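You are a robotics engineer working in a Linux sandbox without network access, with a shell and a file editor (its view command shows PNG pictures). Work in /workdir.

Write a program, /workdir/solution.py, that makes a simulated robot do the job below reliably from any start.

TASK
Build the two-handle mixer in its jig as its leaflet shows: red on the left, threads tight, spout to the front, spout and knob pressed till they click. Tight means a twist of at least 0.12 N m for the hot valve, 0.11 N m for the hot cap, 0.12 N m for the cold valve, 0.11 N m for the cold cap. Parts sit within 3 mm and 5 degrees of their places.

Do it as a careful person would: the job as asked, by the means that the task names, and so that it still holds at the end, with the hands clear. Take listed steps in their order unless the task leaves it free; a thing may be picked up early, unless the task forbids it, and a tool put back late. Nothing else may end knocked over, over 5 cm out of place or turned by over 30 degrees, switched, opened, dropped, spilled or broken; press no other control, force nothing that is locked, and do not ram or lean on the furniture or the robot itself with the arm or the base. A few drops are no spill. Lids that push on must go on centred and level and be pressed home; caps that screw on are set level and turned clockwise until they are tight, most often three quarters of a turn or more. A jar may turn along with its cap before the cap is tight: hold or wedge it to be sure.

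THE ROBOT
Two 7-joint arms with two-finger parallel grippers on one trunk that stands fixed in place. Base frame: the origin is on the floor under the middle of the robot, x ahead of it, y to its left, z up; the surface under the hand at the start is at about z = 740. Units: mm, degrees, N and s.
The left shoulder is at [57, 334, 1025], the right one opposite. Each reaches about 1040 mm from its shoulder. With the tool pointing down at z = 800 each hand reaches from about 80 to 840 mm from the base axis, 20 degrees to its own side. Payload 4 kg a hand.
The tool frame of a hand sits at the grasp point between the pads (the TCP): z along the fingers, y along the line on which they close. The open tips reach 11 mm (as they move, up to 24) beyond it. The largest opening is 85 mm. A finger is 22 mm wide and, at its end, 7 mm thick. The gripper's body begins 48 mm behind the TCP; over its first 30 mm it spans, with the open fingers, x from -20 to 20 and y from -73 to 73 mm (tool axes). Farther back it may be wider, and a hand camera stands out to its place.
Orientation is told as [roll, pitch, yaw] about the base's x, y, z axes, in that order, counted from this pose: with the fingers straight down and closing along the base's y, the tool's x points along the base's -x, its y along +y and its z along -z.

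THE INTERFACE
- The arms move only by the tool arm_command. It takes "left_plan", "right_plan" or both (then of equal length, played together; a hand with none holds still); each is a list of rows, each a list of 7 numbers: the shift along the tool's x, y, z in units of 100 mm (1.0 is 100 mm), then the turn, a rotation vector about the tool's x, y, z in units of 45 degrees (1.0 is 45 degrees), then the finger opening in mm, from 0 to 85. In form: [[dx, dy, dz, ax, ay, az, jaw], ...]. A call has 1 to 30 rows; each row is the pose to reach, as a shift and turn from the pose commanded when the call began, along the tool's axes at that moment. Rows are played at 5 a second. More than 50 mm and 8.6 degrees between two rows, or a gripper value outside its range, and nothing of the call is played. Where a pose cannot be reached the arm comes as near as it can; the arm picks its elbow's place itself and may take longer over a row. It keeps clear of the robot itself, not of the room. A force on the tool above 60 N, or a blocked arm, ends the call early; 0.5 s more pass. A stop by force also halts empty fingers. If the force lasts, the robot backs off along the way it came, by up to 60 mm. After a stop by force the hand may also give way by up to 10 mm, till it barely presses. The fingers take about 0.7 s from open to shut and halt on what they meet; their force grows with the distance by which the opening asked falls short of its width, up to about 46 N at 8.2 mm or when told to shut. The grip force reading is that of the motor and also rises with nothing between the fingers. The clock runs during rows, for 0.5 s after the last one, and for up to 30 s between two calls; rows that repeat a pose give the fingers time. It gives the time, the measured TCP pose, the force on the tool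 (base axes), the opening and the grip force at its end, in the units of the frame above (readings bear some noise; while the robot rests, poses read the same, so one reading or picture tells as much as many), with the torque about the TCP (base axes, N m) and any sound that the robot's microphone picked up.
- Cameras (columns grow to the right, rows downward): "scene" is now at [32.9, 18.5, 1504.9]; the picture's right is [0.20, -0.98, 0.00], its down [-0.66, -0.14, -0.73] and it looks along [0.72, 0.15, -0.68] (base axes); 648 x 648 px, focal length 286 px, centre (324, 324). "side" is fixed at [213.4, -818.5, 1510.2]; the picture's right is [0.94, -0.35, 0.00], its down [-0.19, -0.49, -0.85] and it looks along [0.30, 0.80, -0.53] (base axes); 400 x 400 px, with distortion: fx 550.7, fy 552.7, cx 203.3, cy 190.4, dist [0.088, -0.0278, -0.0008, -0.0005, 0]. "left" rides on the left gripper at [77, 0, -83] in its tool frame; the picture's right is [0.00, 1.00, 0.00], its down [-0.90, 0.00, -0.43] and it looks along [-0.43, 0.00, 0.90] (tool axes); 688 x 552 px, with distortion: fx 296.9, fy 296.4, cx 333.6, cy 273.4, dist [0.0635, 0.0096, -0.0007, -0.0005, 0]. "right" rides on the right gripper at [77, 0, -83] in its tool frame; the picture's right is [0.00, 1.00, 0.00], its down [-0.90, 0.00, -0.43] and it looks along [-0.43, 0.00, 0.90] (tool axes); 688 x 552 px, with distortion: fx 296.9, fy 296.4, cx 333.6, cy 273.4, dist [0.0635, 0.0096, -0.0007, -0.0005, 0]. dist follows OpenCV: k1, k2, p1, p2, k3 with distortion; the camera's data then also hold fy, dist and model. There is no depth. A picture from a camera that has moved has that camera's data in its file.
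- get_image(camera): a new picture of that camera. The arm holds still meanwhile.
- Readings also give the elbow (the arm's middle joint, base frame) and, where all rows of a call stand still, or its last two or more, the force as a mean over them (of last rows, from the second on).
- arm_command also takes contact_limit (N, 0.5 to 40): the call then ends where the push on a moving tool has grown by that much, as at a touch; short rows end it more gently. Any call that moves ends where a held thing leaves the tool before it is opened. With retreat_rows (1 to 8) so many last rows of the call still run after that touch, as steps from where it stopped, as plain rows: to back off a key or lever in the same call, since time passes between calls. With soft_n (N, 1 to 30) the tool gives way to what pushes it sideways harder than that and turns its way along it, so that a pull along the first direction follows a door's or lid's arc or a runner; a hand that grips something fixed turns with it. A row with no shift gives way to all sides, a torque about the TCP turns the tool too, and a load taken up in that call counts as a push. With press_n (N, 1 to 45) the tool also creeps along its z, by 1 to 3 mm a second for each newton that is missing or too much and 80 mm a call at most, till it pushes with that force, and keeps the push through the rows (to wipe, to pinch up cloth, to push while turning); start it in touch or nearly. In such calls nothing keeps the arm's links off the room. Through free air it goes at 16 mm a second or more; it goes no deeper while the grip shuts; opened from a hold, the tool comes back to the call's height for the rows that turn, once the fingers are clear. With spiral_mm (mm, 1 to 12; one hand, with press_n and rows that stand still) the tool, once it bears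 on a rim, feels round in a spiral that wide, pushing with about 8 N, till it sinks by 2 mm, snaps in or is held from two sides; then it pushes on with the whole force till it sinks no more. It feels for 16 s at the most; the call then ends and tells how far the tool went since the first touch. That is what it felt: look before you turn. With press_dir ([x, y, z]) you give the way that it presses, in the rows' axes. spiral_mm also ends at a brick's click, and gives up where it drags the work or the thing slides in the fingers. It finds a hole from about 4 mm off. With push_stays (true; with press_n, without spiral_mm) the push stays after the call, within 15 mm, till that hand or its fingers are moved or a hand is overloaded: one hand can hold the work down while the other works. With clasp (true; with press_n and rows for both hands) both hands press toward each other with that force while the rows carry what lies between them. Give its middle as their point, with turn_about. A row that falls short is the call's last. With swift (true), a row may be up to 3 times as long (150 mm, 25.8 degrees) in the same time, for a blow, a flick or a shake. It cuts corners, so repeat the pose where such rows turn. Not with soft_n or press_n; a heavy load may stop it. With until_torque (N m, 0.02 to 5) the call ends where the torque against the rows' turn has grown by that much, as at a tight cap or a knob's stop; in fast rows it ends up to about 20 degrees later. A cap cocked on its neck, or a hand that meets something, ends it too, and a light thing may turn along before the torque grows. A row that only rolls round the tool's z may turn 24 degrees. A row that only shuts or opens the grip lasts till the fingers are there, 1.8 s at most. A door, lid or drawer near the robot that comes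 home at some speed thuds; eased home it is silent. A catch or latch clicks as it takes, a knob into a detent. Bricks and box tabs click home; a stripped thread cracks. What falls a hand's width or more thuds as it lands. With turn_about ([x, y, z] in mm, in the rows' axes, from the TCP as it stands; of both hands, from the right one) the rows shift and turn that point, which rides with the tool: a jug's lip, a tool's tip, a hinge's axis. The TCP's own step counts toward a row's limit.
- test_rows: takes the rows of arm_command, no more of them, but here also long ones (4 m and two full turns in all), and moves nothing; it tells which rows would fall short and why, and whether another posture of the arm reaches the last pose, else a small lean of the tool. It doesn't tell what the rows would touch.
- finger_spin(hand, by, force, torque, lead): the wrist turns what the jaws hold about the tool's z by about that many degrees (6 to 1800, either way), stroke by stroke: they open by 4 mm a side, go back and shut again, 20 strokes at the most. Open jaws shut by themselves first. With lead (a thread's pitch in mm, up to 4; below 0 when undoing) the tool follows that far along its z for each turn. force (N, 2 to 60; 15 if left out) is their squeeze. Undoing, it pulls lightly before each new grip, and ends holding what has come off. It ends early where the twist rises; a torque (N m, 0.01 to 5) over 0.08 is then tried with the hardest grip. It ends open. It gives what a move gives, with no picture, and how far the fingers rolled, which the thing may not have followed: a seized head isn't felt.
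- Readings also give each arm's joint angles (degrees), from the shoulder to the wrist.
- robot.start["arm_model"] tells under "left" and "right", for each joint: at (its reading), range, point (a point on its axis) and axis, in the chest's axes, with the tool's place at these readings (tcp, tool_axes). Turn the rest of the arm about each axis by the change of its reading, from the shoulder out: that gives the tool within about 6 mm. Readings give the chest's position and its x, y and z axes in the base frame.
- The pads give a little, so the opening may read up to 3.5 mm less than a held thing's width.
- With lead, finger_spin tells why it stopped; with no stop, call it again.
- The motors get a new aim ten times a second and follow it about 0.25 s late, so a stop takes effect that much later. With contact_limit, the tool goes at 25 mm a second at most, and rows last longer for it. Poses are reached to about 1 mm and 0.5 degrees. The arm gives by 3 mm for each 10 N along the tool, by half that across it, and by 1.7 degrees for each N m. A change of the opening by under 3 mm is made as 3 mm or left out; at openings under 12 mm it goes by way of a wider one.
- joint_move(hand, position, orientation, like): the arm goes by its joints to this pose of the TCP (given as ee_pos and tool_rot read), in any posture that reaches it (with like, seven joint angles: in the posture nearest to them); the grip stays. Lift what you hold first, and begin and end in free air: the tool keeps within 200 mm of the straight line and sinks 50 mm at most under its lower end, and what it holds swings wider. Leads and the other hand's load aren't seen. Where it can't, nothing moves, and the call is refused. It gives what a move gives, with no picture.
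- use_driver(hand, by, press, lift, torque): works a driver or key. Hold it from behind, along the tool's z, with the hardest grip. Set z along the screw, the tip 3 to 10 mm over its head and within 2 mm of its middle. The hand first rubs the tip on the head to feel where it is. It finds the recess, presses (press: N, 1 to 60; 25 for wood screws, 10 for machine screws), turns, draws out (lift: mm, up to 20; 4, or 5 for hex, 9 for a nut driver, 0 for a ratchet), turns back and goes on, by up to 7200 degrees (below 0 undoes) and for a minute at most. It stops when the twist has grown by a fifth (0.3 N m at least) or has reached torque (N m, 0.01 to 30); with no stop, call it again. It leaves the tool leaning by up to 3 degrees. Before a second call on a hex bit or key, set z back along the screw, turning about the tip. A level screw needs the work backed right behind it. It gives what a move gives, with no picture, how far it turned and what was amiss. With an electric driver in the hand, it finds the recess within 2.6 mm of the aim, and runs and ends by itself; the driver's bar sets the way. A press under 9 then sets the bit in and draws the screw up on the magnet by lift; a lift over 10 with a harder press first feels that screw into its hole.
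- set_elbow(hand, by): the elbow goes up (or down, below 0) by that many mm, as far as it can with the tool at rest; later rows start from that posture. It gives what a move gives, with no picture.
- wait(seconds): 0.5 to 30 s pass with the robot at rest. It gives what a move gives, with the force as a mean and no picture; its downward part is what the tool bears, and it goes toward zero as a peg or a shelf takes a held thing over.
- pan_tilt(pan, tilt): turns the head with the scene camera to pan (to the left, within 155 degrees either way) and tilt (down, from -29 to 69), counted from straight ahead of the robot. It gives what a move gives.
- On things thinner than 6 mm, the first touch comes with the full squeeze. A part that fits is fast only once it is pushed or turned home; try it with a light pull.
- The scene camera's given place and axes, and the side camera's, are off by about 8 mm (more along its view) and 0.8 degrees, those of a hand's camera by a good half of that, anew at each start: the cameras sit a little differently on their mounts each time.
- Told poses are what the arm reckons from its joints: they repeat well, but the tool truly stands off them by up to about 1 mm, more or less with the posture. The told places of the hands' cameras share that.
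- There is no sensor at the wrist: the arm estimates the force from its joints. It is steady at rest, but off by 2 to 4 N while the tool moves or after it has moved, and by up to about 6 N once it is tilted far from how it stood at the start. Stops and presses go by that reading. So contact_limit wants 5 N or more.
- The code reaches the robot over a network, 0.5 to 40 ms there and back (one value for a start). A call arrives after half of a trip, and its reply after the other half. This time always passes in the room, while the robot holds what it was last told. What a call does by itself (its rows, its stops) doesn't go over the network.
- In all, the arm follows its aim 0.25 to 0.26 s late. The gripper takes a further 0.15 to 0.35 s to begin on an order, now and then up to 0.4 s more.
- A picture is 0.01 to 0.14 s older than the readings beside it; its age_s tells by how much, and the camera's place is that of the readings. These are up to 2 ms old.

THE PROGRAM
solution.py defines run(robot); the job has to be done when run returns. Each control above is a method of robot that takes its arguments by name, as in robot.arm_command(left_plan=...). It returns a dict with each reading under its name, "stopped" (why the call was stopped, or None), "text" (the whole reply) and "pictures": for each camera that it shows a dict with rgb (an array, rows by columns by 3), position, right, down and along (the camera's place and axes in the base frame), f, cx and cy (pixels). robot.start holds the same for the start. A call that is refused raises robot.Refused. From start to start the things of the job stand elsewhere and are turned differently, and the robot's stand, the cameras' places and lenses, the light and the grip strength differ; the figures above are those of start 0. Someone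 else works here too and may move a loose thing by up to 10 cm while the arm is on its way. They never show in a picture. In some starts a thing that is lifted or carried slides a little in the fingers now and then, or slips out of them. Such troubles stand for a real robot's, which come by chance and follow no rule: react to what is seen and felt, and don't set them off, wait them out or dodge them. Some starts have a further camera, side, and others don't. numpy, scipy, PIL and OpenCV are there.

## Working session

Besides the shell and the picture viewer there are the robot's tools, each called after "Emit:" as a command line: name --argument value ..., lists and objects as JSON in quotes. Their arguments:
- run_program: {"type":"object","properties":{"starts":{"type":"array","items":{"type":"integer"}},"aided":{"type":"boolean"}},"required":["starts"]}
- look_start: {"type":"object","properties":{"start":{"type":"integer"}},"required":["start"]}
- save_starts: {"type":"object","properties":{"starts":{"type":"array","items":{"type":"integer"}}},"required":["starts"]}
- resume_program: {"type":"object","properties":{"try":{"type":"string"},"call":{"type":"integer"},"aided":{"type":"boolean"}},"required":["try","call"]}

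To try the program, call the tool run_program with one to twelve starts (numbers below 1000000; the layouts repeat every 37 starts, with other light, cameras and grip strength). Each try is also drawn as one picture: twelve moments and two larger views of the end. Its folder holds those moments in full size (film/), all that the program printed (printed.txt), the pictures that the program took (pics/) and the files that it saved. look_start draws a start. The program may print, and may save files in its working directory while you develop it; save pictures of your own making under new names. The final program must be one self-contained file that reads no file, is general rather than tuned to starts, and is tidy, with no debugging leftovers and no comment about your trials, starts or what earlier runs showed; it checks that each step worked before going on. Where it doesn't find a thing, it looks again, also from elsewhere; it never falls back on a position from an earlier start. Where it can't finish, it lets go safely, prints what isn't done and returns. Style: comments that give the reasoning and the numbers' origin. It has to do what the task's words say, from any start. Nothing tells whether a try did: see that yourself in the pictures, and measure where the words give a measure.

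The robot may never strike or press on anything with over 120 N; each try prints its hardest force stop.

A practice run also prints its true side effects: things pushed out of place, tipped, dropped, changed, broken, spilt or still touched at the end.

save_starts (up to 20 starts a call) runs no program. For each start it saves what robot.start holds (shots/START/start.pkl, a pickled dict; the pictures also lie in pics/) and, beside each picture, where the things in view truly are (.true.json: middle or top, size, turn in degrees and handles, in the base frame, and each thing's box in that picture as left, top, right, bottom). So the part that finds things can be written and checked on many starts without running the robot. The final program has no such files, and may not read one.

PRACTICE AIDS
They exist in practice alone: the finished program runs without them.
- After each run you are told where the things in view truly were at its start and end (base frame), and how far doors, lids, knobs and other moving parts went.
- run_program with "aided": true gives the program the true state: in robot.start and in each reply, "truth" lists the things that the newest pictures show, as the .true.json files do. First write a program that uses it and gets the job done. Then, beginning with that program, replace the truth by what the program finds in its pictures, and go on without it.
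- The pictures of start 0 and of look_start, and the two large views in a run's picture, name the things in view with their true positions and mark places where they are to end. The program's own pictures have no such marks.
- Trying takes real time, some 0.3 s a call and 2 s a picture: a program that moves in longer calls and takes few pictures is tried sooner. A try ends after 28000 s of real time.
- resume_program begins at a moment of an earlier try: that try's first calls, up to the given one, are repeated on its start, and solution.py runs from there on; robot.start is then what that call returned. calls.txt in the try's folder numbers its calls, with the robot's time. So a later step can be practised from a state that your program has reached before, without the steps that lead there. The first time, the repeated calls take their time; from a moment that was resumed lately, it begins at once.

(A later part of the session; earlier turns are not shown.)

```bash
cd /workdir; cat src/a_base.py src/c_arm.py
```

```text
import itertools
from functools import cache, cached_property
from typing import NamedTuple

import cv2
import numpy as np
from scipy import ndimage
from scipy.optimize import least_squares
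from scipy.spatial import cKDTree

# ------------------------------------------------------------------------------------------
# Geometry. Millimetres and degrees; a pose is a 4 x 4 matrix.
# ------------------------------------------------------------------------------------------
X, Y, Z = np.eye(3)


def unit(v):
    return v / (np.linalg.norm(v, axis=-1, keepdims=True) + 1e-12)


def shifted(x=0.0, y=0.0, z=0.0):
    pose = np.eye(4)
    pose[:3, 3] = x, y, z
    return pose


def turned(axis, degrees=1.0):
    """The turn by the rotation vector axis * degrees."""
    pose = np.eye(4)
    pose[:3, :3] = cv2.Rodrigues(np.radians(np.asarray(axis, float) * degrees))[0]
    return pose


def turned_about(point, axis, degrees=1.0):
    return shifted(*point) @ turned(axis, degrees) @ shifted(*-np.asarray(point))


def rotation_vector(pose):
    return np.degrees(cv2.Rodrigues(np.ascontiguousarray(pose[:3, :3]))[0].ravel())


def apply(pose, points):
    return np.asarray(points) @ pose[:3, :3].T + pose[:3, 3]


def angle(a, b):
    return np.degrees(np.arccos(min(max(a @ b / np.sqrt((a @ a) * (b @ b)), -1.0), 1.0)))


def swing(a, b):
    """The shortest turn that takes direction a to direction b."""
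    return turned(unit(np.cross(a, b)), angle(a, b))


def heading(v):
    return np.degrees(np.arctan2(v[1], v[0]))


def wrap(degrees, period=360.0):
    return (degrees + period / 2) % period - period / 2


def tilt(pose):
    return angle(pose[:3, 2], Z)


inv = np.linalg.inv

# ------------------------------------------------------------------------------------------
# Shapes. The sizes were measured in close pictures taken with a calibrated hand camera.
# ------------------------------------------------------------------------------------------
# PLAIN has no colour to go by; VAGUE has no edge sharp enough to fit either.
CHROME, BRASS, RED, BLUE, WHITE, WOOD, HOLE, LETTER, PLAIN, VAGUE = range(10)


def lathe(profile, material, place=np.eye(4), facets=36):
    """Rings of a turned solid. A profile point is (r, z) or (r, z, material from here on);
    r < 0 stands for a hexagon with that distance to its flats."""
    phi = np.arange(facets) * 360.0 / facets
    circle = np.stack([np.cos(np.radians(phi)), np.sin(np.radians(phi)), 0 * phi], 1)
    hexagon = circle / np.cos(np.radians(wrap(phi, 60)))[:, None]
    rings, materials = [], []
    for r, z, *change in profile:
        material = change[0] if change else material
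        rings.append(apply(place, (circle * r if r >= 0 else hexagon * -r) + z * Z))
        materials.append(material)
    return rings, materials


def block(depth, width, bottom, top, material, corner=0.0, place=np.eye(4), hollow=0.0):
    """Rings of a box, with its upright corners rounded; the middle of its top may be left out."""
    half = np.array([depth, width]) / 2
    corners = half * [[1, -1], [1, 1], [-1, 1], [-1, -1], [1, -1]]
    line = np.vstack([np.linspace(a, b, int(np.linalg.norm(b - a) / 4), endpoint=False)
                      for a, b in zip(corners, corners[1:])])
    if corner:
        core = np.clip(line, corner - half, half - corner)
        line = core + corner * unit(line - core)
    rings = [apply(place, np.c_[line * scale, np.full(len(line), z)])
             for scale, z in ((hollow, bottom), (1, bottom), (1, top), (hollow, top))]
    return rings, [material] * 4


class Shape:
    """A surface made of sheets of rings: its faces, its possible edges and its voxels."""

    VOXEL = 0.8

    def __init__(self, *sheets, opaque=True):
        faces, edges, self.grids, self.opaque = [], [], [], opaque
        for rings, materials in sheets:
            grid, paint = [rings[0]], []
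            for a, b, material in zip(rings, rings[1:], materials):
                steps = int(np.ceil(np.linalg.norm(b - a, axis=1).max() / 3))
                grid += list(np.linspace(a, b, steps + 1)[1:])
                paint += [material] * steps
            grid = np.array(grid)
            self.grids.append(grid)
            ahead = np.roll(grid, -1, 1)
            area = np.cross(ahead[:-1] - grid[1:], ahead[1:] - grid[:-1]) / 2
            normal = unit(area)
            paint = np.broadcast_to(np.array(paint)[:, None, None], normal.shape[:2] + (1,))
            middle = (grid[1:] + grid[:-1] + ahead[1:] + ahead[:-1]) / 4
            faces.append(np.dstack([middle, area, paint]).reshape(-1, 7))
            # Each edge with its ends, its two faces and their materials: round, then along.
            edges.append(np.dstack([grid[1:-1], ahead[1:-1], normal[:-1], normal[1:],
                                    paint[:-1], paint[1:]]).reshape(-1, 14))
            edges.append(np.dstack([grid[:-1], grid[1:], np.roll(normal, 1, 1), normal,
                                    paint, paint]).reshape(-1, 14))
        faces, edges = np.vstack(faces), np.vstack(edges)
        self.points, self.paint = faces[:, :3], faces[:, 6].astype(int)
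        self.normals, self.areas = unit(faces[:, 3:6]), np.linalg.norm(faces[:, 3:6], axis=1)
        edges = edges[(edges[:, 12:] != VAGUE).any(1)]
        self.edge_points = (edges[:, :3] + edges[:, 3:6]) / 2
        self.edge_steps = edges[:, 3:6] - edges[:, :3]
        self.edge_faces = edges[:, 6:12].reshape(-1, 2, 3)
        self.creased = ((self.edge_faces.prod(1).sum(1) < np.cos(np.radians(25)))
                        | (edges[:, 12] != edges[:, 13]) & (edges[:, 13] != LETTER))
        vertices = np.vstack([grid.reshape(-1, 3) for grid in self.grids])
        self.low, self.high = vertices.min(0), vertices.max(0)
        self.centre = (self.low + self.high) / 2
        self.radius = np.linalg.norm(vertices - self.centre, axis=1).max()
        # One vertex for each 2.5 mm cell is dense enough to test clearances.
        self.cloud = vertices[np.unique(np.round(vertices / 2.5), axis=0, return_index=True)[1]]
        self.sample = self.cloud[np.linspace(0, len(self.cloud) - 1, 48).astype(int)]

    @cached_property
    def voxels(self):
        solid = np.zeros(((self.high - self.low) / self.VOXEL).astype(int) + 4, bool)
        for grid in self.grids:
            closed = np.concatenate([grid, grid[:, :1]], 1).astype(np.float32)
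            dense = cv2.resize(closed, None, fx=8, fy=6).reshape(-1, 3)
            solid[tuple(((dense - self.low) / self.VOXEL + 1.5).astype(int).T)] = True
        return ndimage.binary_fill_holes(solid)

    def hides(self, points, eye):
        """Which of the points (in the shape's frame) this solid hides from the eye."""
        ray = unit(eye - points)
        with np.errstate(divide="ignore", invalid="ignore"):
            ends = np.stack([(self.low - points) / ray, (self.high - points) / ray])
        enter, leave = np.maximum(ends.min(0).max(1), 0.5), ends.max(0).min(1)
        hidden = (leave > enter) & self.opaque
        if hidden.any():
            steps = np.linspace(enter[hidden], leave[hidden], int(min(self.radius, 40)) + 10)
            cells = (points[hidden] + steps[..., None] * ray[hidden] - self.low) / self.VOXEL + 1.5
            hidden[hidden] = self.voxels[tuple(cells.astype(int).T)].any(1)
        return hidden

    def outline(self, eye):
        """Indices of the edges that show from the eye: creases and the silhouette."""
        facing = np.einsum("nij,nj->ni", self.edge_faces, eye - self.edge_points) > 0
        drawn = np.flatnonzero((facing[:, 0] != facing[:, 1]) | (facing[:, 0] & self.creased))
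        lifted = self.edge_points[drawn] + 1.2 * unit(self.edge_faces[drawn].sum(1))
        return drawn[~self.hides(lifted, eye)]


def valve_shape(colour):
    return Shape(lathe([(0, 0), (8, 0), (9, 1), (9, 12), (-11, 12), (-11, 21, colour), (-11, 32),
                        (6.5, 32), (6.5, 37.7), (3.8, 37.7, BRASS), (3.8, 57), (2.6, 57),
                        (2.6, 66.2), (1.8, 67), (0, 67)], BRASS))


def cap_shape(colour):
    return Shape(lathe([(0, 0), (3.3, 0, colour), (12, 0), (12, 13), (10.6, 15), (4, 15, LETTER),
                        (0, 15)], HOLE))


def handle_shape():
    hub = lathe([(4.3, 1.2), (5.5, 0), (11, 0), (11, 20), (5.5, 20), (4.3, 18.8), (4.3, 1.2)],
                CHROME)
    arm = [(0, 9), (3.5, 9)] + [(5.5 * np.sin(phi), 23.5 - 5.5 * np.cos(phi))
                                for phi in np.linspace(0.69, np.pi, 9)]
    return Shape(hub, *(lathe(arm, CHROME, shifted(z=10) @ turned(Z, spin) @ turned(Y, 90), 16)
                        for spin in (0, 90, 180, 270)))


def spout_shape():
    """Spigot, collar and riser on the z axis; a half circle towards x; the nozzle."""
    rings, materials = lathe([(0, 0), (8, 0), (9, 1), (9, 26, CHROME), (16, 26), (16, 29),
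                              (9, 37), (9, 113)], BRASS, facets=24)
    tube = rings[-1]
    rings += [apply(turned_about((45, 0, 113), Y, bend), tube) for bend in range(6, 181, 6)]
    nozzle, _ = lathe([(9, 118), (10.7, 118), (10.7, 133), (0, 133)], CHROME,
                      turned_about((45, 0, 113), Y, 180), 24)
    rings += nozzle
    return Shape((rings, materials + [CHROME] * (len(rings) - len(materials))))


def tube(x, y, outer, inner, bottom, top, material):
    return lathe([(inner, bottom), (outer, bottom), (outer, top), (inner, top), (inner, bottom)],
                 material, shifted(x, y))


TABLE_TOP = 740.0
# The work frame lies on the board's top, under the spout's hub; x points to the back.
BOARD_LOW, BOARD_HIGH = np.array([-120.0, -340.0]), np.array([200.0, 340.0])
BOARD_THICKNESS = 10.0
PORT_Y, PORT_TOP, PLATE_TOP, HUB_TOP = 51.0, 70.0, 56.0, 86.0
GUIDE_X, GUIDE_TOP = 35.0, 68.0
HOT_HOLDER, COLD_HOLDER = (-65.0, 140.0), (-65.0, -140.0)
ROD_STAND, SPOUT_STAND = (130.0, -150.0), (140.0, 140.0)


def fixture_shapes():
    """What is fixed to the board: the body in its jig, and the parts' wooden holders."""
    def socket(x, y, outer, mouth, bore, top, material, sides):
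        return lathe([(0, 38), (outer, 38, sides), (outer, top, material), (mouth, top, VAGUE),
                      (bore, top - mouth + bore), (bore, 40), (0, 40)], VAGUE, shifted(x, y))

    sheets = {
        "hot port": socket(0, PORT_Y, 14.5, 10.6, 9.5, PORT_TOP, BRASS, BRASS),
        "cold port": socket(0, -PORT_Y, 14.5, 10.6, 9.5, PORT_TOP, BRASS, BRASS),
        "hot holder": tube(*HOT_HOLDER, 17, 9.5, 0, 13, WOOD),
        "cold holder": tube(*COLD_HOLDER, 17, 9.5, 0, 13, WOOD),
        "rod stand": tube(*ROD_STAND, 10, 3, 0, 24, WOOD),
        "spout stand": tube(*SPOUT_STAND, 17, 9.5, 0, 24, WOOD),
        "hub": socket(0, 0, 16, 10.7, 9.5, HUB_TOP, CHROME, VAGUE),
        "guide": socket(GUIDE_X, 0, 7.5, 4.2, 3, GUIDE_TOP, CHROME, VAGUE),
        "jig": block(50, 170, 0, 36, WOOD),
        "plate": block(51, 159, 36, PLATE_TOP, VAGUE, corner=14),
        "hot peg": tube(25, 160, 3.5, 0.1, 0, 12, VAGUE),
        "cold peg": tube(25, -160, 3.5, 0.1, 0, 12, VAGUE),
    }
    return {name: Shape(sheet) for name, sheet in sheets.items()}


SHAPES = {
    "hot valve": valve_shape(RED),
    "cold valve": valve_shape(BLUE),
    "shroud": Shape(lathe([(19.5, 0), (21.7, 0), (19, 32.3), (16, 38), (7, 38), (7, 36), (15, 36),
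                           (17, 32), (19.5, 0)], CHROME)),
    "handle": handle_shape(),
    "hot cap": cap_shape(RED),
    "cold cap": cap_shape(BLUE),
    "rod": Shape(lathe([(0, 0), (2.5, 0), (2.5, 81), (5, 81), (5, 85), (2.5, 85), (2.5, 94),
                        (1.5, 95), (0, 95)], CHROME, facets=20)),
    "knob": Shape(lathe([(0, 10), (2.8, 10), (2.8, 0), (7.5, 0), (7.5, 15.5), (4, 20), (0, 20)],
                        WHITE, facets=24)),
    "ring": Shape(lathe([(16.8, 1), (17.8, 0), (21, 0), (21, 16), (17.8, 16), (16.8, 15),
                         (16.8, 1)], CHROME, facets=48)),
    "spout": spout_shape(),
}
FIXTURES = fixture_shapes()
BOARD = Shape(block(*BOARD_HIGH - BOARD_LOW, -BOARD_THICKNESS, 0, PLAIN, hollow=0.99,
                    place=shifted(*(BOARD_LOW + BOARD_HIGH) / 2)), opaque=False)
# The leaflet leans on the wall behind the board; it is taken wider than it is.
LEAFLET = np.array([(225 + 0.55 * z, y, z) for y in range(-300, 301, 10) for z in range(0, 270, 10)])


class Thing:
    """A shape at a pose. Its tag stays the same wherever it is put."""

    def __init__(self, kind, pose, shape=None, tag=None):
        self.kind, self.pose, self.shape = kind, pose, shape or SHAPES[kind]
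        self.tag = tag or object()

    def at(self, pose):
        return Thing(self.kind, pose, self.shape, self.tag)

    @property
    def centre(self):
        return apply(self.pose, self.shape.centre)

    @property
    def cloud(self):
        return apply(self.pose, self.shape.cloud)

    @property
    def sample(self):
        return apply(self.pose, self.shape.sample)


# ------------------------------------------------------------------------------------------
# The hand, in its tool frame, as measured in pictures taken by the other hand.
# ------------------------------------------------------------------------------------------
CAMERA_IN_TOOL = np.array([77.0, 0.0, -83.0])
PAD_HALF_WIDTH, PAD_LENGTH = 11.0, 37.0


def tip_reach(opening):
    """How far the tips stand beyond the TCP: the fingers swing on 57 mm links, which gives
    the stated 11 mm when open and 24 mm when nearly shut."""
    return np.sqrt(57.15 ** 2 - (opening / 2 - 5.4) ** 2) - 32.5


def hand_boxes(opening):
    """The hand as boxes [low, high] for y >= 0; the other half is their mirror image."""
    y, tip = opening / 2, tip_reach(opening)
    return np.array([
        [(-11, y, tip - 38), (11, y + 7, tip)],                     # pad
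        [(-9, y + 7, tip - 38), (9, y + 14.5, tip - 6)],            # finger behind the pad
        [(-14, y + 1, tip - 54), (14, y + 31, tip - 38)],           # knuckle
        [(-18, y * 0.7, -48), (18, min(y + 43, 76), tip - 54)],     # links
        [(-20, 0, -100), (20, min(y + 56, 76), -48)],               # palm
        [(-42, 0, -350), (42, 42, -98)],                            # wrist
        [(-56, 0, -120), (-30, 20, -83)],                           # plug
        [(30, 0, -128), (98, 14, -83)],                             # camera and its bracket
        [(30, 0, -168), (80, 47, -136)],                            # the arm's sensor head
    ], float)


def both_halves(boxes):
    mirrored = boxes.copy()
    mirrored[:, :, 1] = -boxes[:, ::-1, 1]
    return np.concatenate([boxes, mirrored])


# ------------------------------------------------------------------------------------------
# The arms.
# ------------------------------------------------------------------------------------------
FINGERS_DOWN = np.diag([-1.0, 1.0, -1.0, 1.0])
ROW_SHIFT, ROW_TURN, ROW_ROLL, ROWS = 40.0, 8.0, 20.0, 30  # a little inside the stated limits
OPEN = 85.0
TOUCH = 8.0  # N: twice the error of the force reading on a moving tool


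class Trouble(Exception):
    """A step went otherwise than planned; it may be tried again."""


def tool_pose(position, camera_side, lean=(0.0, 0.0, 0.0)):
    """The fingers down and the camera towards a heading, then leant by a rotation vector."""
    return shifted(*position) @ turned(lean) @ turned(Z, camera_side + 180) @ FINGERS_DOWN


def side_and_lean(tool):
    lean = swing(-Z, tool[:3, 2])
    return heading(lean[:3, :3].T @ tool[:3, 0]), rotation_vector(lean)


def backed_off(tool, distance):
    return tool @ shifted(z=-distance)


def raised(pose, height):
    return shifted(z=height) @ pose


class Arm:
    def __init__(self, robot, readings, name):
        self.robot, self.readings, self.name = robot, readings, name
        self.side = 1 if name == "left" else -1
        model = readings["arm_model"][name]
        shoulder, elbow, wrist = np.array(model["point"])[[1, 3, 5]]
        self.shoulder = shoulder + readings["chest position"]
        self.upper_arm, self.forearm, self.hand = np.linalg.norm(
            [elbow - shoulder, wrist - elbow, model["tcp"] - wrist], axis=1)
        self.stretch = self.upper_arm + self.forearm - 14  # a straight elbow stalls the arm
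        self.mount, self.mount_doubt = np.eye(4), 6.0  # the camera's error, till it is known
        self.jaw = OPEN
        self.heard = ""

    def call(self, control, **arguments):
        try:
            reply = getattr(self.robot, control)(**arguments)
        except self.robot.Refused as refusal:
            raise Trouble(f"a call was refused: {refusal}") from None
        self.readings.update(reply)
        self.heard += " ".join(line for line in reply["text"].splitlines() if "heard" in line)
        return reply

    def reading(self, name):
        return np.array(self.readings[f"{self.name}_{name}"], float)

    @property
    def gap(self):
        return float(self.reading("finger_gap"))

    @property
    def pose(self):
        roll, pitch, yaw = self.reading("tool_rot")
        return (shifted(*self.reading("ee_pos")) @ turned(Z, yaw) @ turned(Y, pitch)
                @ turned(X, roll) @ FINGERS_DOWN)

    def look(self):
        return View(self.call("get_image", camera=self.name)["pictures"][self.name], self)

    # What the arm can reach, reckoned with its elbow up.
    def span(self, tool):
        """From the shoulder to the wrist."""
        return tool[:3, 3] - self.hand * tool[:3, 2] - self.shoulder

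    def roll(self, tool):
        """About the last joint's angle: 0 with the camera on the side away from the shoulder."""
        return wrap(side_and_lean(tool)[0] - heading(self.span(tool)))

    def effort(self, tool):
        """0 for an easy pose, about 1 close to a joint's end, infinite beyond."""
        span = self.span(tool)
        length = np.linalg.norm(span)
        lean = angle(tool[:3, 2], -Z)
        if not 330 < length < self.stretch or lean > 92 or span[0] < 120:
            return np.inf
        out = span / length
        along = (self.upper_arm ** 2 - self.forearm ** 2 + length ** 2) / (2 * length)
        elbow = along * out + np.sqrt(self.upper_arm ** 2 - along ** 2) * unit(Z - out[2] * out)
        bend = angle(span - elbow, tool[:3, 2])  # joint 6 ends at 117, joint 7 at 175
        near = np.array([(length - self.stretch) / 40, (bend - 110) / 20,
                         (abs(self.roll(tool)) - 155 + lean / 3) / 60]) + 1
        return np.inf if near.max() > 1 else float((np.maximum(near, 0) ** 2).sum())

    def drawn_in(self, tool):
        """The pose, moved level towards the shoulder as far as the arm's length asks."""
        span = self.span(tool)
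        level = span * [1, 1, 0]
        excess = np.linalg.norm(level) - np.sqrt(max(self.stretch ** 2 - span[2] ** 2, 0))
        return shifted(*-max(excess, 0) * unit(level)) @ tool

    def way(self, start, goal, step=ROW_SHIFT):
        """Poses from start to goal, the wrist rolling the way round that its last joint can."""
        (side, lean), (goal_side, goal_lean) = side_and_lean(start), side_and_lean(goal)
        twist = wrap(goal_side - side)
        roll = self.roll(start)
        if abs(roll) > 150:  # which end of its range the joint is at, only the reading tells
            roll = -self.side * self.reading("joint angles")[6]
        roll += twist + wrap(heading(self.span(start)) - heading(self.span(goal)))
        if abs(roll - self.roll(goal)) > 180 and abs(twist) > 10:
            twist -= 360 * np.sign(roll - self.roll(goal))
        shift = goal[:3, 3] - start[:3, 3]
        count = int(max(np.linalg.norm(shift) / step,
                        (abs(twist) + np.linalg.norm(goal_lean - lean)) / ROW_TURN)) + 1
        return [tool_pose(start[:3, 3] + t * shift, side + t * twist, lean + t * (goal_lean - lean))
                for t in np.arange(1, count + 1) / count]

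    # Moves.
    def play(self, poses, **options):
        """Go through the poses. Returns why the arm stopped early, or None."""
        origin = self.pose
        for first in range(0, len(poses), ROWS):
            steps = [inv(origin) @ pose for pose in poses[first:first + ROWS]]
            rows = [[*(step[:3, 3] / 100).tolist(), *(rotation_vector(step) / 45).tolist(),
                     float(self.jaw)] for step in steps]
            reply = self.call("arm_command", **{f"{self.name}_plan": rows}, **options)
            if "left the tool" in (reply["stopped"] or ""):
                raise Trouble("the part slipped out of the fingers")
            if reply["stopped"] or "out of reach" in reply["text"]:
                return reply["stopped"] or "out of reach"
            origin = origin @ steps[-1]
        return None

    def follow(self, poses):
        stopped = self.play(poses)
        if stopped:
            raise Trouble(f"the {self.name} arm stopped: {stopped}")

    def move(self, goal, step=ROW_SHIFT):
        self.follow(self.way(self.pose, goal, step))

    def settle(self, goal):
        """Friction leaves the tool about 1 mm short; a second and third go make that up."""
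        for _ in range(3):
            if np.linalg.norm(self.pose[:3, 3] - goal[:3, 3]) > 0.35:
                self.move(goal)

    def feel(self, goal):
        """Go slowly towards the goal till something is touched. Returns how far short it ends.
        The force reading may end the move in free air, so a touch has to repeat."""
        direction = unit(goal[:3, 3] - self.pose[:3, 3])
        for _ in range(6):
            before = self.pose[:3, 3]
            stopped = self.play(self.way(self.pose, goal, 10), contact_limit=TOUCH)
            if not stopped or direction @ (self.pose[:3, 3] - before) < 1.0:
                break
        return direction @ (goal[:3, 3] - self.pose[:3, 3])

    def grip(self, jaw):
        self.jaw = min(jaw, OPEN)
        self.play([self.pose])

    def press(self, force, **options):
        """Push straight down with this force for a moment."""
        down = self.pose[:3, :3].T @ -Z
        return self.play([self.pose] * 6, press_n=force, press_dir=down.tolist(), **options)

    def ease(self, at_rest):
        """Take the push off, lest the arm spring forward when the fingers open. at_rest: the
        upward force read in free air. The arm's aim lies 0.6 mm beyond for each newton."""
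        for _ in range(3):
            push = self.reading("ft_force")[2] - at_rest
            if push > 4:
                self.move(raised(self.pose, 0.55 * push), 5)
```

```bash
cd /workdir; cat src/d_scene.py src/f_plan.py src/g_steps.py
```

```text
# ------------------------------------------------------------------------------------------
# What stands where, and how near the hand may come to it.
# ------------------------------------------------------------------------------------------
AMPLE = 15.0  # a clearance beyond this is no better
HIGHEST_WAY = 1030.0  # keeps the wrist under the shelf, which hangs at z = 1390


def find_board(view):
    """The work frame from the head's picture, to about 15 mm, or None. The board is the one
    large thing on the table that is bluer than the grey room (blue to red: 1.45 times)."""
    cell = 5.0
    ratio = (view.rgb[..., 2] + 3.0) / (view.rgb[..., 0] + 3.0)
    blue = np.pad((ratio > 1.25 * np.median(ratio))[1:-1, 1:-1], 1)  # nothing beyond the border
    grid = np.stack(np.meshgrid(np.arange(200, 1150, cell), np.arange(-800, 800, cell), [0.0],
                                indexing="ij"), -1)[:, :, 0]
    size = ((BOARD_HIGH - BOARD_LOW) / cell).astype(int)
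    best, work = 0.7, None  # the parts on it hide up to a fifth of it
    for yaw in range(-30, 31):
        plane = shifted(z=TABLE_TOP + BOARD_THICKNESS) @ turned(Z, yaw)
        votes = view.sample(blue, view.project(apply(plane, grid))).astype(float)
        share = ndimage.gaussian_filter(ndimage.uniform_filter(votes, size, mode="constant"), 2)
        if share.max() > best:
            middle = grid[np.unravel_index(share.argmax(), share.shape)]
            best, work = share.max(), plane @ shifted(*middle[:2] - (BOARD_LOW + BOARD_HIGH) / 2)
    return work


class Scene:
    def __init__(self, work):
        self.work = work
        self.loose = []  # in the base frame
        # In the work frame, so that they go along if the board slides:
        self.board = Thing("board", np.eye(4), BOARD)
        self.fixtures = {name: Thing(name, np.eye(4), shape) for name, shape in FIXTURES.items()}
        self.mounted = {}

    def placed(self, *things):
        return [thing.at(self.work @ thing.pose) for thing in things]

    @property
    def fixed(self):
        return self.placed(*self.fixtures.values(), *self.mounted.values())

    def things(self, but=None):
        return [thing for thing in self.fixed + self.loose if not but or thing.tag is not but.tag]

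    def obstacles(self, but=None):
        return np.vstack([thing.cloud for thing in self.things(but)] + [apply(self.work, LEAFLET)])

    def floor(self, points, margin=0.0):
        """The height of the board or of the table under the points."""
        xy = apply(inv(self.work), points)[..., :2]
        on_board = ((xy > BOARD_LOW - margin) & (xy < BOARD_HIGH + margin)).all(-1)
        return self.work[2, 3] - BOARD_THICKNESS * ~on_board


CORNERS = np.array(list(itertools.product((0, 1), repeat=3)))


def box_corners(boxes):
    return boxes[:, CORNERS, (0, 1, 2)].reshape(-1, 3)


def hand_clearance(tool, boxes, points):
    """The least distance from the hand to the points, up to AMPLE."""
    local = tool[:3, :3].T @ points.T - (tool[:3, 3] @ tool[:3, :3])[:, None]
    local[1] = np.abs(local[1])
    least = AMPLE
    for low, high in boxes:
        near = local[:, (local[2] > low[2] - least) & (local[2] < high[2] + least)
                     & (local[0] > low[0] - least) & (local[0] < high[0] + least)]
        outside = np.maximum(low[:, None] - near, near - high[:, None]).clip(0)
        least = np.sqrt((outside * outside).sum(0).min(initial=least ** 2))
    return least


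def floor_clearance(scene, tool, boxes):
    corners = apply(tool, box_corners(both_halves(boxes)))
    return (corners[:, 2] - scene.floor(corners, margin=8)).min()


def travel(arm, scene, goal, load=None):
    """Up, across and down to the goal, as low as is clear of everything. load: the held thing,
    in the tool's frame."""
    start, points = arm.pose, scene.obstacles()
    boxes, nearest = hand_boxes(max(arm.jaw, arm.gap)), cKDTree(points)

    def room(tool):
        least = min(hand_clearance(tool, boxes, points), floor_clearance(scene, tool, boxes) / 2)
        if load:
            cloud = apply(tool, load.cloud)
            least = min(least, (cloud[:, 2].min() - scene.work[2, 3]) / 2,
                        nearest.query(cloud, distance_upper_bound=AMPLE)[0].min())
        return least

    def clear(tool):
        """12 mm of room on the way; near its ends, about as much as they have themselves."""
        return room(tool) > min(12, *(
            there - 3 + np.abs(apply(tool, [CAMERA_IN_TOOL, Z]) - ends).max() / 10
            for ends, there in limits))

    limits = [(apply(end, [CAMERA_IN_TOOL, Z]), room(end)) for end in (start, goal)]
    for height in np.arange(min(start[2, 3], goal[2, 3]), HIGHEST_WAY, 15):
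        up, over = (arm.drawn_in(raised(end, max(height - end[2, 3], 0))) for end in (start, goal))
        legs = [(up, over), (start, up), (over, goal)]
        if all(clear(arm.drawn_in(pose)) for leg in legs for pose in arm.way(*leg, 12)):
            break
    else:
        raise Trouble(f"no clear way for the {arm.name} hand")
    arm.follow([arm.drawn_in(pose) for a, b in ((start, up), (up, over), (over, goal))
                if np.abs(a - b).max() > 1e-6 for pose in arm.way(a, b, 30 if load else ROW_SHIFT)])


def viewpoints(arms, scene, point, distance, count, subject=None):
    """Up to count poses of one arm that aim at the point from well different directions.
    The camera sees the tool's axis from 50 mm beyond the TCP on, between the open fingers."""
    points, boxes = scene.obstacles(), hand_boxes(OPEN)
    screens = scene.things(subject) if subject else []
    options = []
    for arm in arms:
        back = unit((arm.shoulder - point) * [1, 1, 0])
        for lean, around in [(0, 0), (15, 0)] + list(itertools.product((25, 40), (-50, 0, 50))):
            tip = lean * np.cross(Z, apply(turned(Z, around), back))
            for roll in range(-135, 136, 45):
                tool = backed_off(tool_pose(point, heading(-back) + roll, tip), distance)
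                cost = arm.effort(tool) + lean / 40 + np.linalg.norm(point - arm.shoulder) / 100
                if (cost < np.inf and hand_clearance(tool, boxes, points) >= AMPLE
                        and floor_clearance(scene, tool, boxes) > AMPLE):
                    eye = apply(tool, CAMERA_IN_TOOL)
                    if subject:
                        cost += 4 * screened(subject.sample, eye, screens).mean()
                    options.append((cost, arm, tool, unit(eye - point)))
    chosen = []
    while options and len(chosen) < count:
        chosen.append(min(options, key=lambda option: option[0] + sum(
            3 * np.exp(-(angle(option[3], other[3]) / 30) ** 2) for other in chosen)))
        options = [option for option in options
                   if option[1] is chosen[0][1] and option is not chosen[-1]]
    return [(arm, tool) for _, arm, tool, _ in chosen]


def calibrate(arm, scene, views):
    """Fit the camera's place on the hand, and the board's place on the table, to the fixtures
    in the views. Returns how well the ports fit in the end."""
    work = scene.work
    board = apply(work, np.mgrid[-80:160:10, -300:300:10, :1].reshape(3, -1).T)
    arm.board_colour = np.median(np.vstack(
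        [view.sample(view.rgb, view.project(board[view.shows(board)])) for view in views]), 0)
    spread = np.array([3, 3, 6, 0.5, 0.5, 0.5, 20, 20, 2])

    def frame(x):
        return work @ shifted(*x[6:8]) @ turned(Z, x[8])

    def mount(x):
        return shifted(*x[:3]) @ turned(x[3:6])

    def to_camera(x, view):
        return inv(view.told @ mount(x)) @ frame(x)

    def update(x):
        arm.mount, scene.work = mount(x), frame(x)
        return scene.work

    def misses(x):
        return np.r_[x / spread, np.ravel([view.pixels(apply(to_camera(x, view), point)) - seen
                                           for view, point, seen in sightings]) / 2]

    # The small round fixtures, each sought by itself, bring the fit near; all edges finish it.
    x = np.zeros(len(spread))
    for reach in (40, 14):
        sightings = []
        for view, mark in itertools.product(views, scene.fixed[:6]):
            if view.shows(mark.centre, 20):
                (score,), (pose,) = slide(mark.shape, mark.pose[None], [view], reach)
                if score > 0.2:
                    sightings.append((view, mark.shape.centre, view.project(mark.at(pose).centre)))
        x = least_squares(misses, x, loss="soft_l1", x_scale=spread).x
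        update(x)
    solve(scene.fixtures.values(), views, to_camera, x, spread, (4, 3, 3, 2, 1.5, 1.5), update,
          scene.things())
    arm.mount_doubt = 2.0
    return min(agreement(port, views, scene.fixed) for port in scene.fixed[:2])


def track(scene, views, load=()):
    """Refit the work frame: the board is loose, and the arm's reckoning errs with its posture."""
    work = scene.work
    centred = [thing for thing in scene.mounted.values() if thing.kind.endswith(("valve", "cap"))]

    def frame(x):
        return work @ shifted(*x[:2]) @ turned(Z, x[2])

    x = solve([*scene.fixtures.values(), *centred], views,
              lambda x, view: inv(view.camera) @ frame(x), np.zeros(3), (1, 1, 0.05),
              (5, 3, 2, 1.5), frame, scene.things() + list(load))
    scene.work = frame(x)


# ------------------------------------------------------------------------------------------
# Choosing how to take a part. The pads always close across its axis; the hand may come in along
# that axis or at a slant to it. A slant brings far places within reach, and it stands a lying
# part up: the hand leans one way to take it and the other way to set it down.
# ------------------------------------------------------------------------------------------
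class Grip(NamedTuple):
    narrow: float        # the part's width between the pads, from
    wide: float          # to
    low: float           # the stretch of its axis that the pads may cover, from
    high: float          # to
    slant: float = 180   # the most that the hand may slant from that axis
    play: float = 10     # how much wider the fingers open
    cost: float = 0


VALVE_GRIP = Grip(22, 25.4, 14, 30, play=8)  # across the flats, or the corners if it lies
CAP_GRIP = Grip(24, 24, 2, 12)
GRIPS = {
    "hot valve": [VALVE_GRIP],
    "cold valve": [VALVE_GRIP],
    "shroud": [Grip(38.5, 41.5, 17, 31)],
    "handle": [Grip(30, 41, 4, 12, slant=15, play=7)],  # between the arms, which centre it
    "hot cap": [CAP_GRIP],
    "cold cap": [CAP_GRIP],
    "rod": [Grip(10, 10, 80, 86, slant=40), Grip(5, 5, 55, 69, play=14, cost=0.5)],
    "knob": [Grip(15, 15, 3, 15)],
    "ring": [Grip(42, 42, 4, 14, play=8)],
    "spout": [Grip(18, 18, 60, 80, play=14), Grip(18, 18, 85, 105, play=14)],
}
SLANTS = [0, 5, -5, 15, -15, *range(10, 181, 10), *range(-170, 0, 10)]
APPROACH, LIFT = 40.0, 35.0  # LIFT frees a part from the deepest holder


@cache
def grasps(grip, slant):
    """Tool poses in a part's frame that close along its y axis, with their costs, best first.
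    A grasp is good if the grip's stretch lies 4 mm or more inside the pads' edges."""
    line, tip = np.linspace(grip.low * Z, grip.high * Z, 9), tip_reach(grip.narrow)
    found = []
    for depth, aside in itertools.product(np.arange(1, 14, 1.5), (0, -3, 3, -6, 6)):
        tool = (shifted(*line[4]) @ turned(Y, slant) @ FINGERS_DOWN
                @ shifted(aside, 0, depth - tip))
        x, _, z = apply(inv(tool), line).T
        hold = np.clip(np.minimum(PAD_HALF_WIDTH - abs(x), tip - z) / 4, 0, 1).mean()
        if hold > 0.35 and abs(slant) <= grip.slant and not (aside and abs(slant) < 20):
            found.append((grip.cost + 3 * (1 - hold) + abs(aside) / 30, tool))
    return sorted(found, key=lambda pair: pair[0])


@cache
def gripping_hand(grip):
    """The open hand and the shut pads, whose tips reach farthest."""
    return np.vstack([hand_boxes(grip.wide + grip.play), hand_boxes(grip.narrow)[:1]])


def spun(pose, turns):
    return [pose @ turned(Z, turn) for turn in turns]


def gripping_frames(part):
    """The part's frame, turned about its axis to each way in which the pads can close on it."""
    if part.kind == "handle":
        return spun(part.pose, range(45, 360, 90))
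    if "valve" in part.kind and tilt(part.pose) < 45:
        return spun(part.pose, range(30, 360, 60))
    level = heading(part.pose[2, :3])  # at this turn the y axis is level
    return spun(part.pose, level + np.arange(0, 360, 10))


def strain(arm, tool, rise):
    """How awkward the pose is, with the moves straight up and straight back from it."""
    lean = angle(tool[:3, 2], -Z)
    if lean > 92:
        return np.inf
    effort = max(map(arm.effort, (tool, raised(tool, rise), backed_off(tool, APPROACH))))
    return effort + (lean / 50) ** 2 + abs(tool[1, 3] - arm.shoulder[1]) / 1000


def crowding(scene, points, tool, grip, rise):
    """A cost that grows as the hand, open or shut, comes near the floor or the points, at this
    pose or on the way straight up from it."""
    boxes = gripping_hand(grip)
    floor, room = floor_clearance(scene, tool, boxes), AMPLE
    for height in np.arange(0, rise, 25):
        if floor > 0.8 and room > 1:
            room = min(room, hand_clearance(raised(tool, height), boxes, points))
    return 1 / floor + 4 / room if floor > 0.8 and room > 1 else np.inf


def spares(part, tool, grip):
    """Whether the hand comes in and shuts without touching the part anywhere but in the grip."""
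    cloud = part.cloud
    return all(hand_clearance(backed_off(tool, back), hand_boxes(opening), cloud) > least
               for back, opening, least in ((0, grip.wide + 2, 0.3), (0, grip.wide + grip.play, 1),
                                            (20, grip.wide + grip.play, 1)))


class Berths:
    """Places where a part may be set down: frames with their z axis along the part's, each with
    a cost. rise is how far above them the way down begins. With front, it matters where the
    part's x axis ends up."""

    def __init__(self, frames, costs, rise, front=None):
        self.frames, self.rise, self.front = frames, rise, front
        self.costs = np.broadcast_to(costs, len(frames))

    def misfit(self, pose):
        return 0 if self.front is None else (angle(pose[:3, 0], self.front) / 40) ** 2

    def ranked(self, arm, grasp):
        """The reachable frames with their costs, cheapest first. The camera should look down on
        the work, since it guides the last millimetres."""
        found = []
        for frame, cost in zip(self.frames, self.costs):
            tool = frame @ grasp
            cost += strain(arm, tool, self.rise)
            if cost < np.inf:
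                glance = angle(apply(tool, CAMERA_IN_TOOL) - tool[:3, 3], Z)
                found.append((cost + max(glance - 55, 0) / 30, frame))
        return sorted(found, key=lambda pair: pair[0])


def usable(ranked, extra_cost, slack):
    """The ranked frames with their extra cost added, but for those that can't be near the best."""
    found, best = [], np.inf
    for cost, frame in ranked:
        if cost < best + slack:
            cost += extra_cost(frame)
            best = min(best, cost)
            found += [(cost, frame)] * bool(cost < np.inf)
    return found


class Plan(NamedTuple):
    cost: float
    arm: Arm
    grip: Grip
    grasp: np.ndarray  # the tool in either of the next two frames
    take: np.ndarray
    put: np.ndarray


def plan_move(arms, scene, part, berths):
    """The easiest way for one of the arms to bring the part to one of the berths, or None."""
    points = scene.obstacles(part)
    here = points[np.linalg.norm(points - part.centre, axis=1) < 300]
    there = points[cKDTree([frame[:3, 3] for frame in berths.frames]).query(points)[0] < 300]
    frames = gripping_frames(part)
    options = []
    for arm, grip, slant in itertools.product(arms, GRIPS[part.kind], SLANTS):
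        for _, grasp in grasps(grip, slant)[:1]:
            takes = sorted(((strain(arm, frame @ grasp, LIFT)
                             + angle(frame[:3, :3] @ grasp[:3, 0], arm.pose[:3, 0]) / 400, frame)
                            for frame in frames), key=lambda pair: pair[0])
            puts = takes[0][0] < np.inf and berths.ranked(arm, grasp)
            if puts:
                options.append((takes[0][0] + puts[0][0], arm, grip, slant, takes, puts))
    # Clearances take long to reckon, so the search ends with the first few good plans.
    plans, slack = [], 3 * (berths.front is not None)
    for bound, arm, grip, slant, takes, puts in sorted(options, key=lambda option: option[0]):
        found = []
        for grasp_cost, grasp in grasps(grip, slant):
            if len(found) == 3 or any(bound + grasp_cost + 0.5 > plan.cost for plan in plans):
                break

            def taking(frame):
                cost = crowding(scene, here, frame @ grasp, grip, LIFT)
                return cost if cost < np.inf and spares(part, frame @ grasp, grip) else np.inf

            good_takes = usable(takes, taking, slack)
            good_puts = good_takes and usable(
                puts, lambda frame: crowding(scene, there, frame @ grasp, grip, berths.rise), slack)
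            pairs = [Plan(grasp_cost + take_cost + put_cost
                          + berths.misfit(put @ inv(take) @ part.pose), arm, grip, grasp, take, put)
                     for (take_cost, take), (put_cost, put) in itertools.product(good_takes, good_puts)]
            found += sorted(pairs, key=lambda plan: plan.cost)[:1]
        plans += sorted(found, key=lambda plan: plan.cost)[:1]
        if len(plans) == 5:
            break
    return min(plans, key=lambda plan: plan.cost, default=None)


# ------------------------------------------------------------------------------------------
# The leaflet's steps. Heights are those of a part's lower end above the board.
# ------------------------------------------------------------------------------------------
class Step(NamedTuple):
    name: str
    kind: str
    x: float
    y: float
    home: float          # its height in the end
    entry: float         # the top of what it goes into, onto or past
    proud: float = 0.0   # how far above home it comes to rest before it is screwed or pressed
    pitch: float = 0.0   # of its thread
    clicks: bool = False


STEPS = [
    Step("hot valve", "hot valve", 0, PORT_Y, 58, PORT_TOP, 4.5, 1.5),
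    Step("cold valve", "cold valve", 0, -PORT_Y, 58, PORT_TOP, 4.5, 1.5),
    Step("hot shroud", "shroud", 0, PORT_Y, PLATE_TOP, 125),
    Step("cold shroud", "shroud", 0, -PORT_Y, PLATE_TOP, 125),
    Step("hot handle", "handle", 0, PORT_Y, 96, 125),
    Step("cold handle", "handle", 0, -PORT_Y, 96, 125),
    Step("hot cap", "hot cap", 0, PORT_Y, 116, 125, 3.1, 1.0),
    Step("cold cap", "cold cap", 0, -PORT_Y, 116, 125, 3.1, 1.0),
    Step("rod", "rod", GUIDE_X, 0, 39.5, GUIDE_TOP),
    Step("knob", "knob", GUIDE_X, 0, 126, 134.5, 1.5, clicks=True),
    Step("ring", "ring", 0, 0, PLATE_TOP, 112),
    Step("spout", "spout", 0, 0, 59.5, HUB_TOP, 1.5, clicks=True),
]
HOVER = 10.0  # above the entry


def seat_berths(step, scene):
    """The seat, in all the turns that the hand may have there. The handles' arms end square to
    the body. The ring may slide down the hub for the last bit, as the fingers have little room."""
    seat = scene.work @ shifted(step.x, step.y, step.home + step.proud)
    turns = range(45, 360, 90) if step.kind == "handle" else range(0, 360, 5 if step.kind == "ring" else 10)
    drops = (0, 6, 12, 18) if step.kind == "ring" else (0,)
    return Berths([frame for drop in drops for frame in spun(raised(seat, drop), turns)],
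                  np.repeat(drops, len(turns)) / 10, step.entry + HOVER - step.home - step.proud,
                  -scene.work[:3, 0] if step.kind == "spout" else None)


def free_spots(scene, part):
    """Points on the board with room for the part and the fingers, the handiest first."""
    grid = np.mgrid[-80:121:20, -300:301:20, :1].reshape(3, -1).T
    edge = np.minimum(grid[:, :2] - BOARD_LOW, BOARD_HIGH - grid[:, :2]).min(1)
    spots = apply(scene.work, grid)
    room = np.minimum(cKDTree(scene.obstacles(part)[:, :2]).query(spots[:, :2])[0], edge + 15)
    cost = (np.maximum(part.shape.radius + 35 - room, 0) * 20 + 2 * grid[:, 0]
            + np.abs(spots[:, 1]))
    return spots[np.argsort(cost)]


def rest_berths(scene, part):
    """Ways to set the part down at a free spot: upright if it stands so, else on its side."""
    spots = free_spots(scene, part)
    other = next(spot for spot in spots if np.linalg.norm(spot - spots[0]) > 120)
    middle = shifted(z=-part.shape.centre[2])
    radius = part.shape.high[1]
    lies = [(shifted(z=radius) @ ON_SIDE @ turned(Z, turn) @ middle, 2) for turn in (0, 180)]
    if part.kind in ("shroud", "handle", "hot cap", "cold cap", "knob", "ring"):
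        lies = lies * (part.kind != "handle") + [(UPRIGHT, 0)]
    options = [(shifted(*spot) @ turned(Z, turn) @ lie, cost + extra) for lie, cost in lies
               for spot, extra in ((spots[0], 0), (other, 1)) for turn in range(0, 360, 30)]
    return Berths(*zip(*options), LIFT)


def plan_step(arms, scene, part, step, takers):
    """A plan by which one of the takers brings the part to its seat, and True; or else to where
    it can be taken better, and False."""
    seat = seat_berths(step, scene)
    plan = plan_move(takers, scene, part, seat)
    if plan:
        return plan, True
    rest = rest_berths(scene, part)
    for _ in range(5):
        plan = plan_move(takers, scene, part, rest)
        if not plan:
            break
        if plan_move(arms, scene, part.at(plan.put @ inv(plan.take) @ part.pose), seat):
            return plan, False
        rest.costs = rest.costs + [3 * (angle(frame[:3, 2], plan.put[:3, 2]) < 40)
                                   for frame in rest.frames]
    raise Trouble(f"the hands can't get at the {step.name}")


def plan_turning(arms, scene, part, grip, start_turns, multiple, most):
    """The arm, its grasp in the part's frame and the longest clockwise stroke that it can make,
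    as a multiple of so many degrees. The stroke may begin at any of the start turns."""
    points = scene.obstacles(part)
    points = points[np.linalg.norm(points - part.centre, axis=1) < 250]
    part_points = points[np.linalg.norm(points - part.centre, axis=1) < 40]
    options = []
    for slant in (0, 5, -5, 10, -10, 15, -15, 20, -20, 30, -30):
        roomy = [(cost + crowding(scene, part_points, part.pose @ grasp, grip, 1), grasp)
                 for cost, grasp in grasps(grip, slant)]
        grasp_cost, grasp = min(roomy, key=lambda pair: pair[0])
        tools = np.array(spun(part.pose, range(0, 360, 10))) @ grasp
        free = np.array([crowding(scene, points, tool, grip, 1) < np.inf for tool in tools])
        for arm in arms:
            efforts = np.array([max(arm.effort(tool), arm.effort(backed_off(tool, APPROACH)))
                                for tool in tools])
            for start in start_turns:
                order = (start // 10 - np.arange(most // 10 + 1)) % 36
                count = np.cumprod((free & (efforts < 1.1))[order]).sum()
                stroke = 10 * (count - 1) // multiple * multiple
                if stroke >= 30:
                    options.append((grasp_cost + efforts[order[:count]].mean() + abs(slant) / 20
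                                    + 1.5 * most / stroke, arm, turned(Z, start) @ grasp, stroke))
    if not options:
        raise Trouble(f"the hands can't get at the {part.kind}")
    return min(options, key=lambda option: option[0])[1:]
```

```bash
cd /workdir; ls -la runs/019_start0 | head -30; grep -n '^#' runs/019_start0/log.txt | grep -v stroke | cut -c1-200 | head -120
```

```text
total 68912
drwxr-xr-x  4 agent agent     4096 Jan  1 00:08 .
drwxr-xr-x 38 agent agent     4096 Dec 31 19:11 ..
-rw-r--r--  1 agent agent   245675 Jan  1  1970 calls.txt
drwxr-xr-x  2 agent agent     4096 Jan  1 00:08 film
-rw-r--r--  1 agent agent   981254 Jan  1  1970 film.png
-rw-r--r--  1 agent agent  1674854 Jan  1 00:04 log.txt
drwxr-xr-x  2 agent agent     4096 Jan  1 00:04 pics
-rw-r--r--  1 agent agent       95 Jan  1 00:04 printed.txt
-rw-r--r--  1 agent agent    95414 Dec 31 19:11 solution.py
-rw-r--r--  1 agent agent 67536780 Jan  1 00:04 tape.pkl
27:# calibrated left 0.65 [650.2 150.3 750. ]
48:# calibrated right 0.65 [649.5 150.2 750. ]
49:# missing []
55:# plan hot valve True left 6.2 [537.7  20.5 761.3] 90 lean 50 40
58:#   before 0.56 [ 0.   0.1 -0.2]
70:#   in hand 0.48 [ 1.8 -0.  -6.7] [ 0. -2. -0.]
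75:#   insert hot valve -1.5 [650.1 150.6]
79:# measure hot valve 3.9 0.59 tilt 0.0 yaw -9.4 [650.2 150.4]
80:# screw hot valve left 300 0
201:# measure hot valve 0.1 0.6 tilt 0.1 yaw -11.6 [650.5 150.5]
202:# hot valve: the hot valve isn't tight
205:# screw hot valve left 300 0
363:# measure hot valve 0.2 0.57 tilt 0.1 yaw -11.6 [650.3 150.3]
368:# plan cold valve True left 2.8 [585.4  10.6 784.7] 0 lean 0 0
371:#   before 0.68 [-0.1 -0.   0.3]
383:#   in hand 0.58 [ 1.4 -0.3 -2. ] [ 0.1 -1.6  0. ]
388:#   insert cold valve 1.1 [650.2 150.4]
393:# measure cold valve 4.9 0.61 tilt 0.0 yaw 40.4 [650.5 150.6]
394:# screw cold valve left 300 0
576:# measure cold valve -1.7 0.68 tilt 0.0 yaw 40.7 [650.3 150.5]
577:# cold valve: the cold valve isn't tight
580:# screw cold valve left 300 0
920:# measure cold valve -0.8 0.64 tilt 0.0 yaw 38.5 [651.  150.5]
921:# cold valve: the cold valve isn't tight
924:# screw cold valve left 300 0
948:# measure cold valve -0.4 0.61 tilt 0.0 yaw 39.6 [651.3 150.8]
953:# plan hot shroud True left 1.4 [542.2 354.  770.7] 0 lean 0 0
956:#   before 0.74 [-0.1  0.1 -0.2]
966:#   in hand 0.54 [-0.  -0.2 -2.2] [0.  0.2 0. ]
971:#   insert hot shroud 0.1 [650.4 150.8]
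975:# measure hot shroud 0.4 0.4 tilt 0.1 yaw 0.6 [650.4 150.9]
980:# plan cold shroud True left 1.8 [585.7 -64.1 769.9] 0 lean 0 0
983:#   before 0.79 [-0.1 -0.   0.1]
992:#   in hand 0.69 [ 0.8 -0.1  0.2] [ 0.   0.2 -0. ]
998:#   insert cold shroud 5.1 [651.1 150.9]
1001:#   spiral 1.4 [-1.5 -0.3  1.4]
1005:# measure cold shroud 1.2 0.5 tilt 0.1 yaw -0.8 [650.9 150.5]
1010:# plan hot handle True left 2.6 [663.  323.9 760.8] 2 lean 2 0
1013:#   before 0.55 [ 0.1  0.1 -0.3]
1025:#   in hand 0.41 [ 0.  -0.1 -1. ] [ 0.  -0.2 -0. ]
1028:#   insert hot handle -0.0 [650.4 150.5]
1033:# measure hot handle -0.1 0.5 tilt 0.0 yaw -1.2 [650.3 150.8]
1038:# plan cold handle True left 3.5 [674.8 -10.2 759. ] 1 lean 1 0
1041:#   before 0.49 [ 0.1  0.3 -0.3]
1052:#   in hand 0.35 [-0.  -0.1 -0.7] [ 0.   0.1 -0. ]
1058:#   insert cold handle 17.2 [650.9 150.6]
1061:#   spiral -1.5 [-1.6  1.1 -1.5]
1065:# measure cold handle 0.7 0.53 tilt 0.0 yaw -0.9 [650.6 150.8]
1070:# plan hot cap True left 2.3 [629.1 449.5 759.2] 0 lean 0 0
1073:#   before 0.9 [-0.2  0.1 -0.2]
1085:#   in hand 0.46 [-0.  -0.1 -0.8] [0.  0.3 0. ]
1090:#   insert hot cap 0.7 [650.7 150.9]
1094:# measure hot cap 2.6 0.71 tilt 0.0 yaw -0.1 [650.4 151.4]
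1095:# screw hot cap left 300 0
1492:# measure hot cap 1.5 0.73 tilt 0.0 yaw -0.2 [650.5 151. ]
1493:# hot cap: the hot cap isn't tight
1496:# screw hot cap left 300 0
2226:# measure hot cap 1.0 0.72 tilt 0.0 yaw -0.1 [651.1 150.9]
2227:# hot cap: the hot cap isn't tight
2230:# screw hot cap left 300 0
3081:# measure hot cap 0.9 0.71 tilt 0.0 yaw -0.1 [651.2 150.9]
3082:# hot cap: the hot cap isn't tight
3085:# screw hot cap left 300 0
4279:# measure hot cap 0.7 0.68 tilt 0.0 yaw -0.2 [651.3 151.2]
4280:# hot cap: the hot cap isn't tight
4283:# screw hot cap left 300 0
5691:# measure hot cap 0.9 0.71 tilt 0.0 yaw -0.2 [651.5 151.2]
5692:# hot cap: the hot cap isn't tight
5695:# screw hot cap left 300 0
7523:# measure hot cap 1.2 0.7 tilt 0.0 yaw -0.2 [651.5 151.1]
7524:# hot cap: the hot cap isn't tight
7527:# screw hot cap left 300 0
9296:# measure hot cap 1.4 0.72 tilt 0.0 yaw -0.1 [651.7 151.9]
9297:# hot cap: the hot cap isn't tight
9300:# screw hot cap left 300 0
11078:# measure hot cap 1.5 0.7 tilt 0.0 yaw -0.2 [652.2 152. ]
11079:# hot cap: the hot cap isn't tight
11082:# Stopped: gave up on the hot cap. Not done: hot cap, cold cap, rod, knob, ring, spout
```

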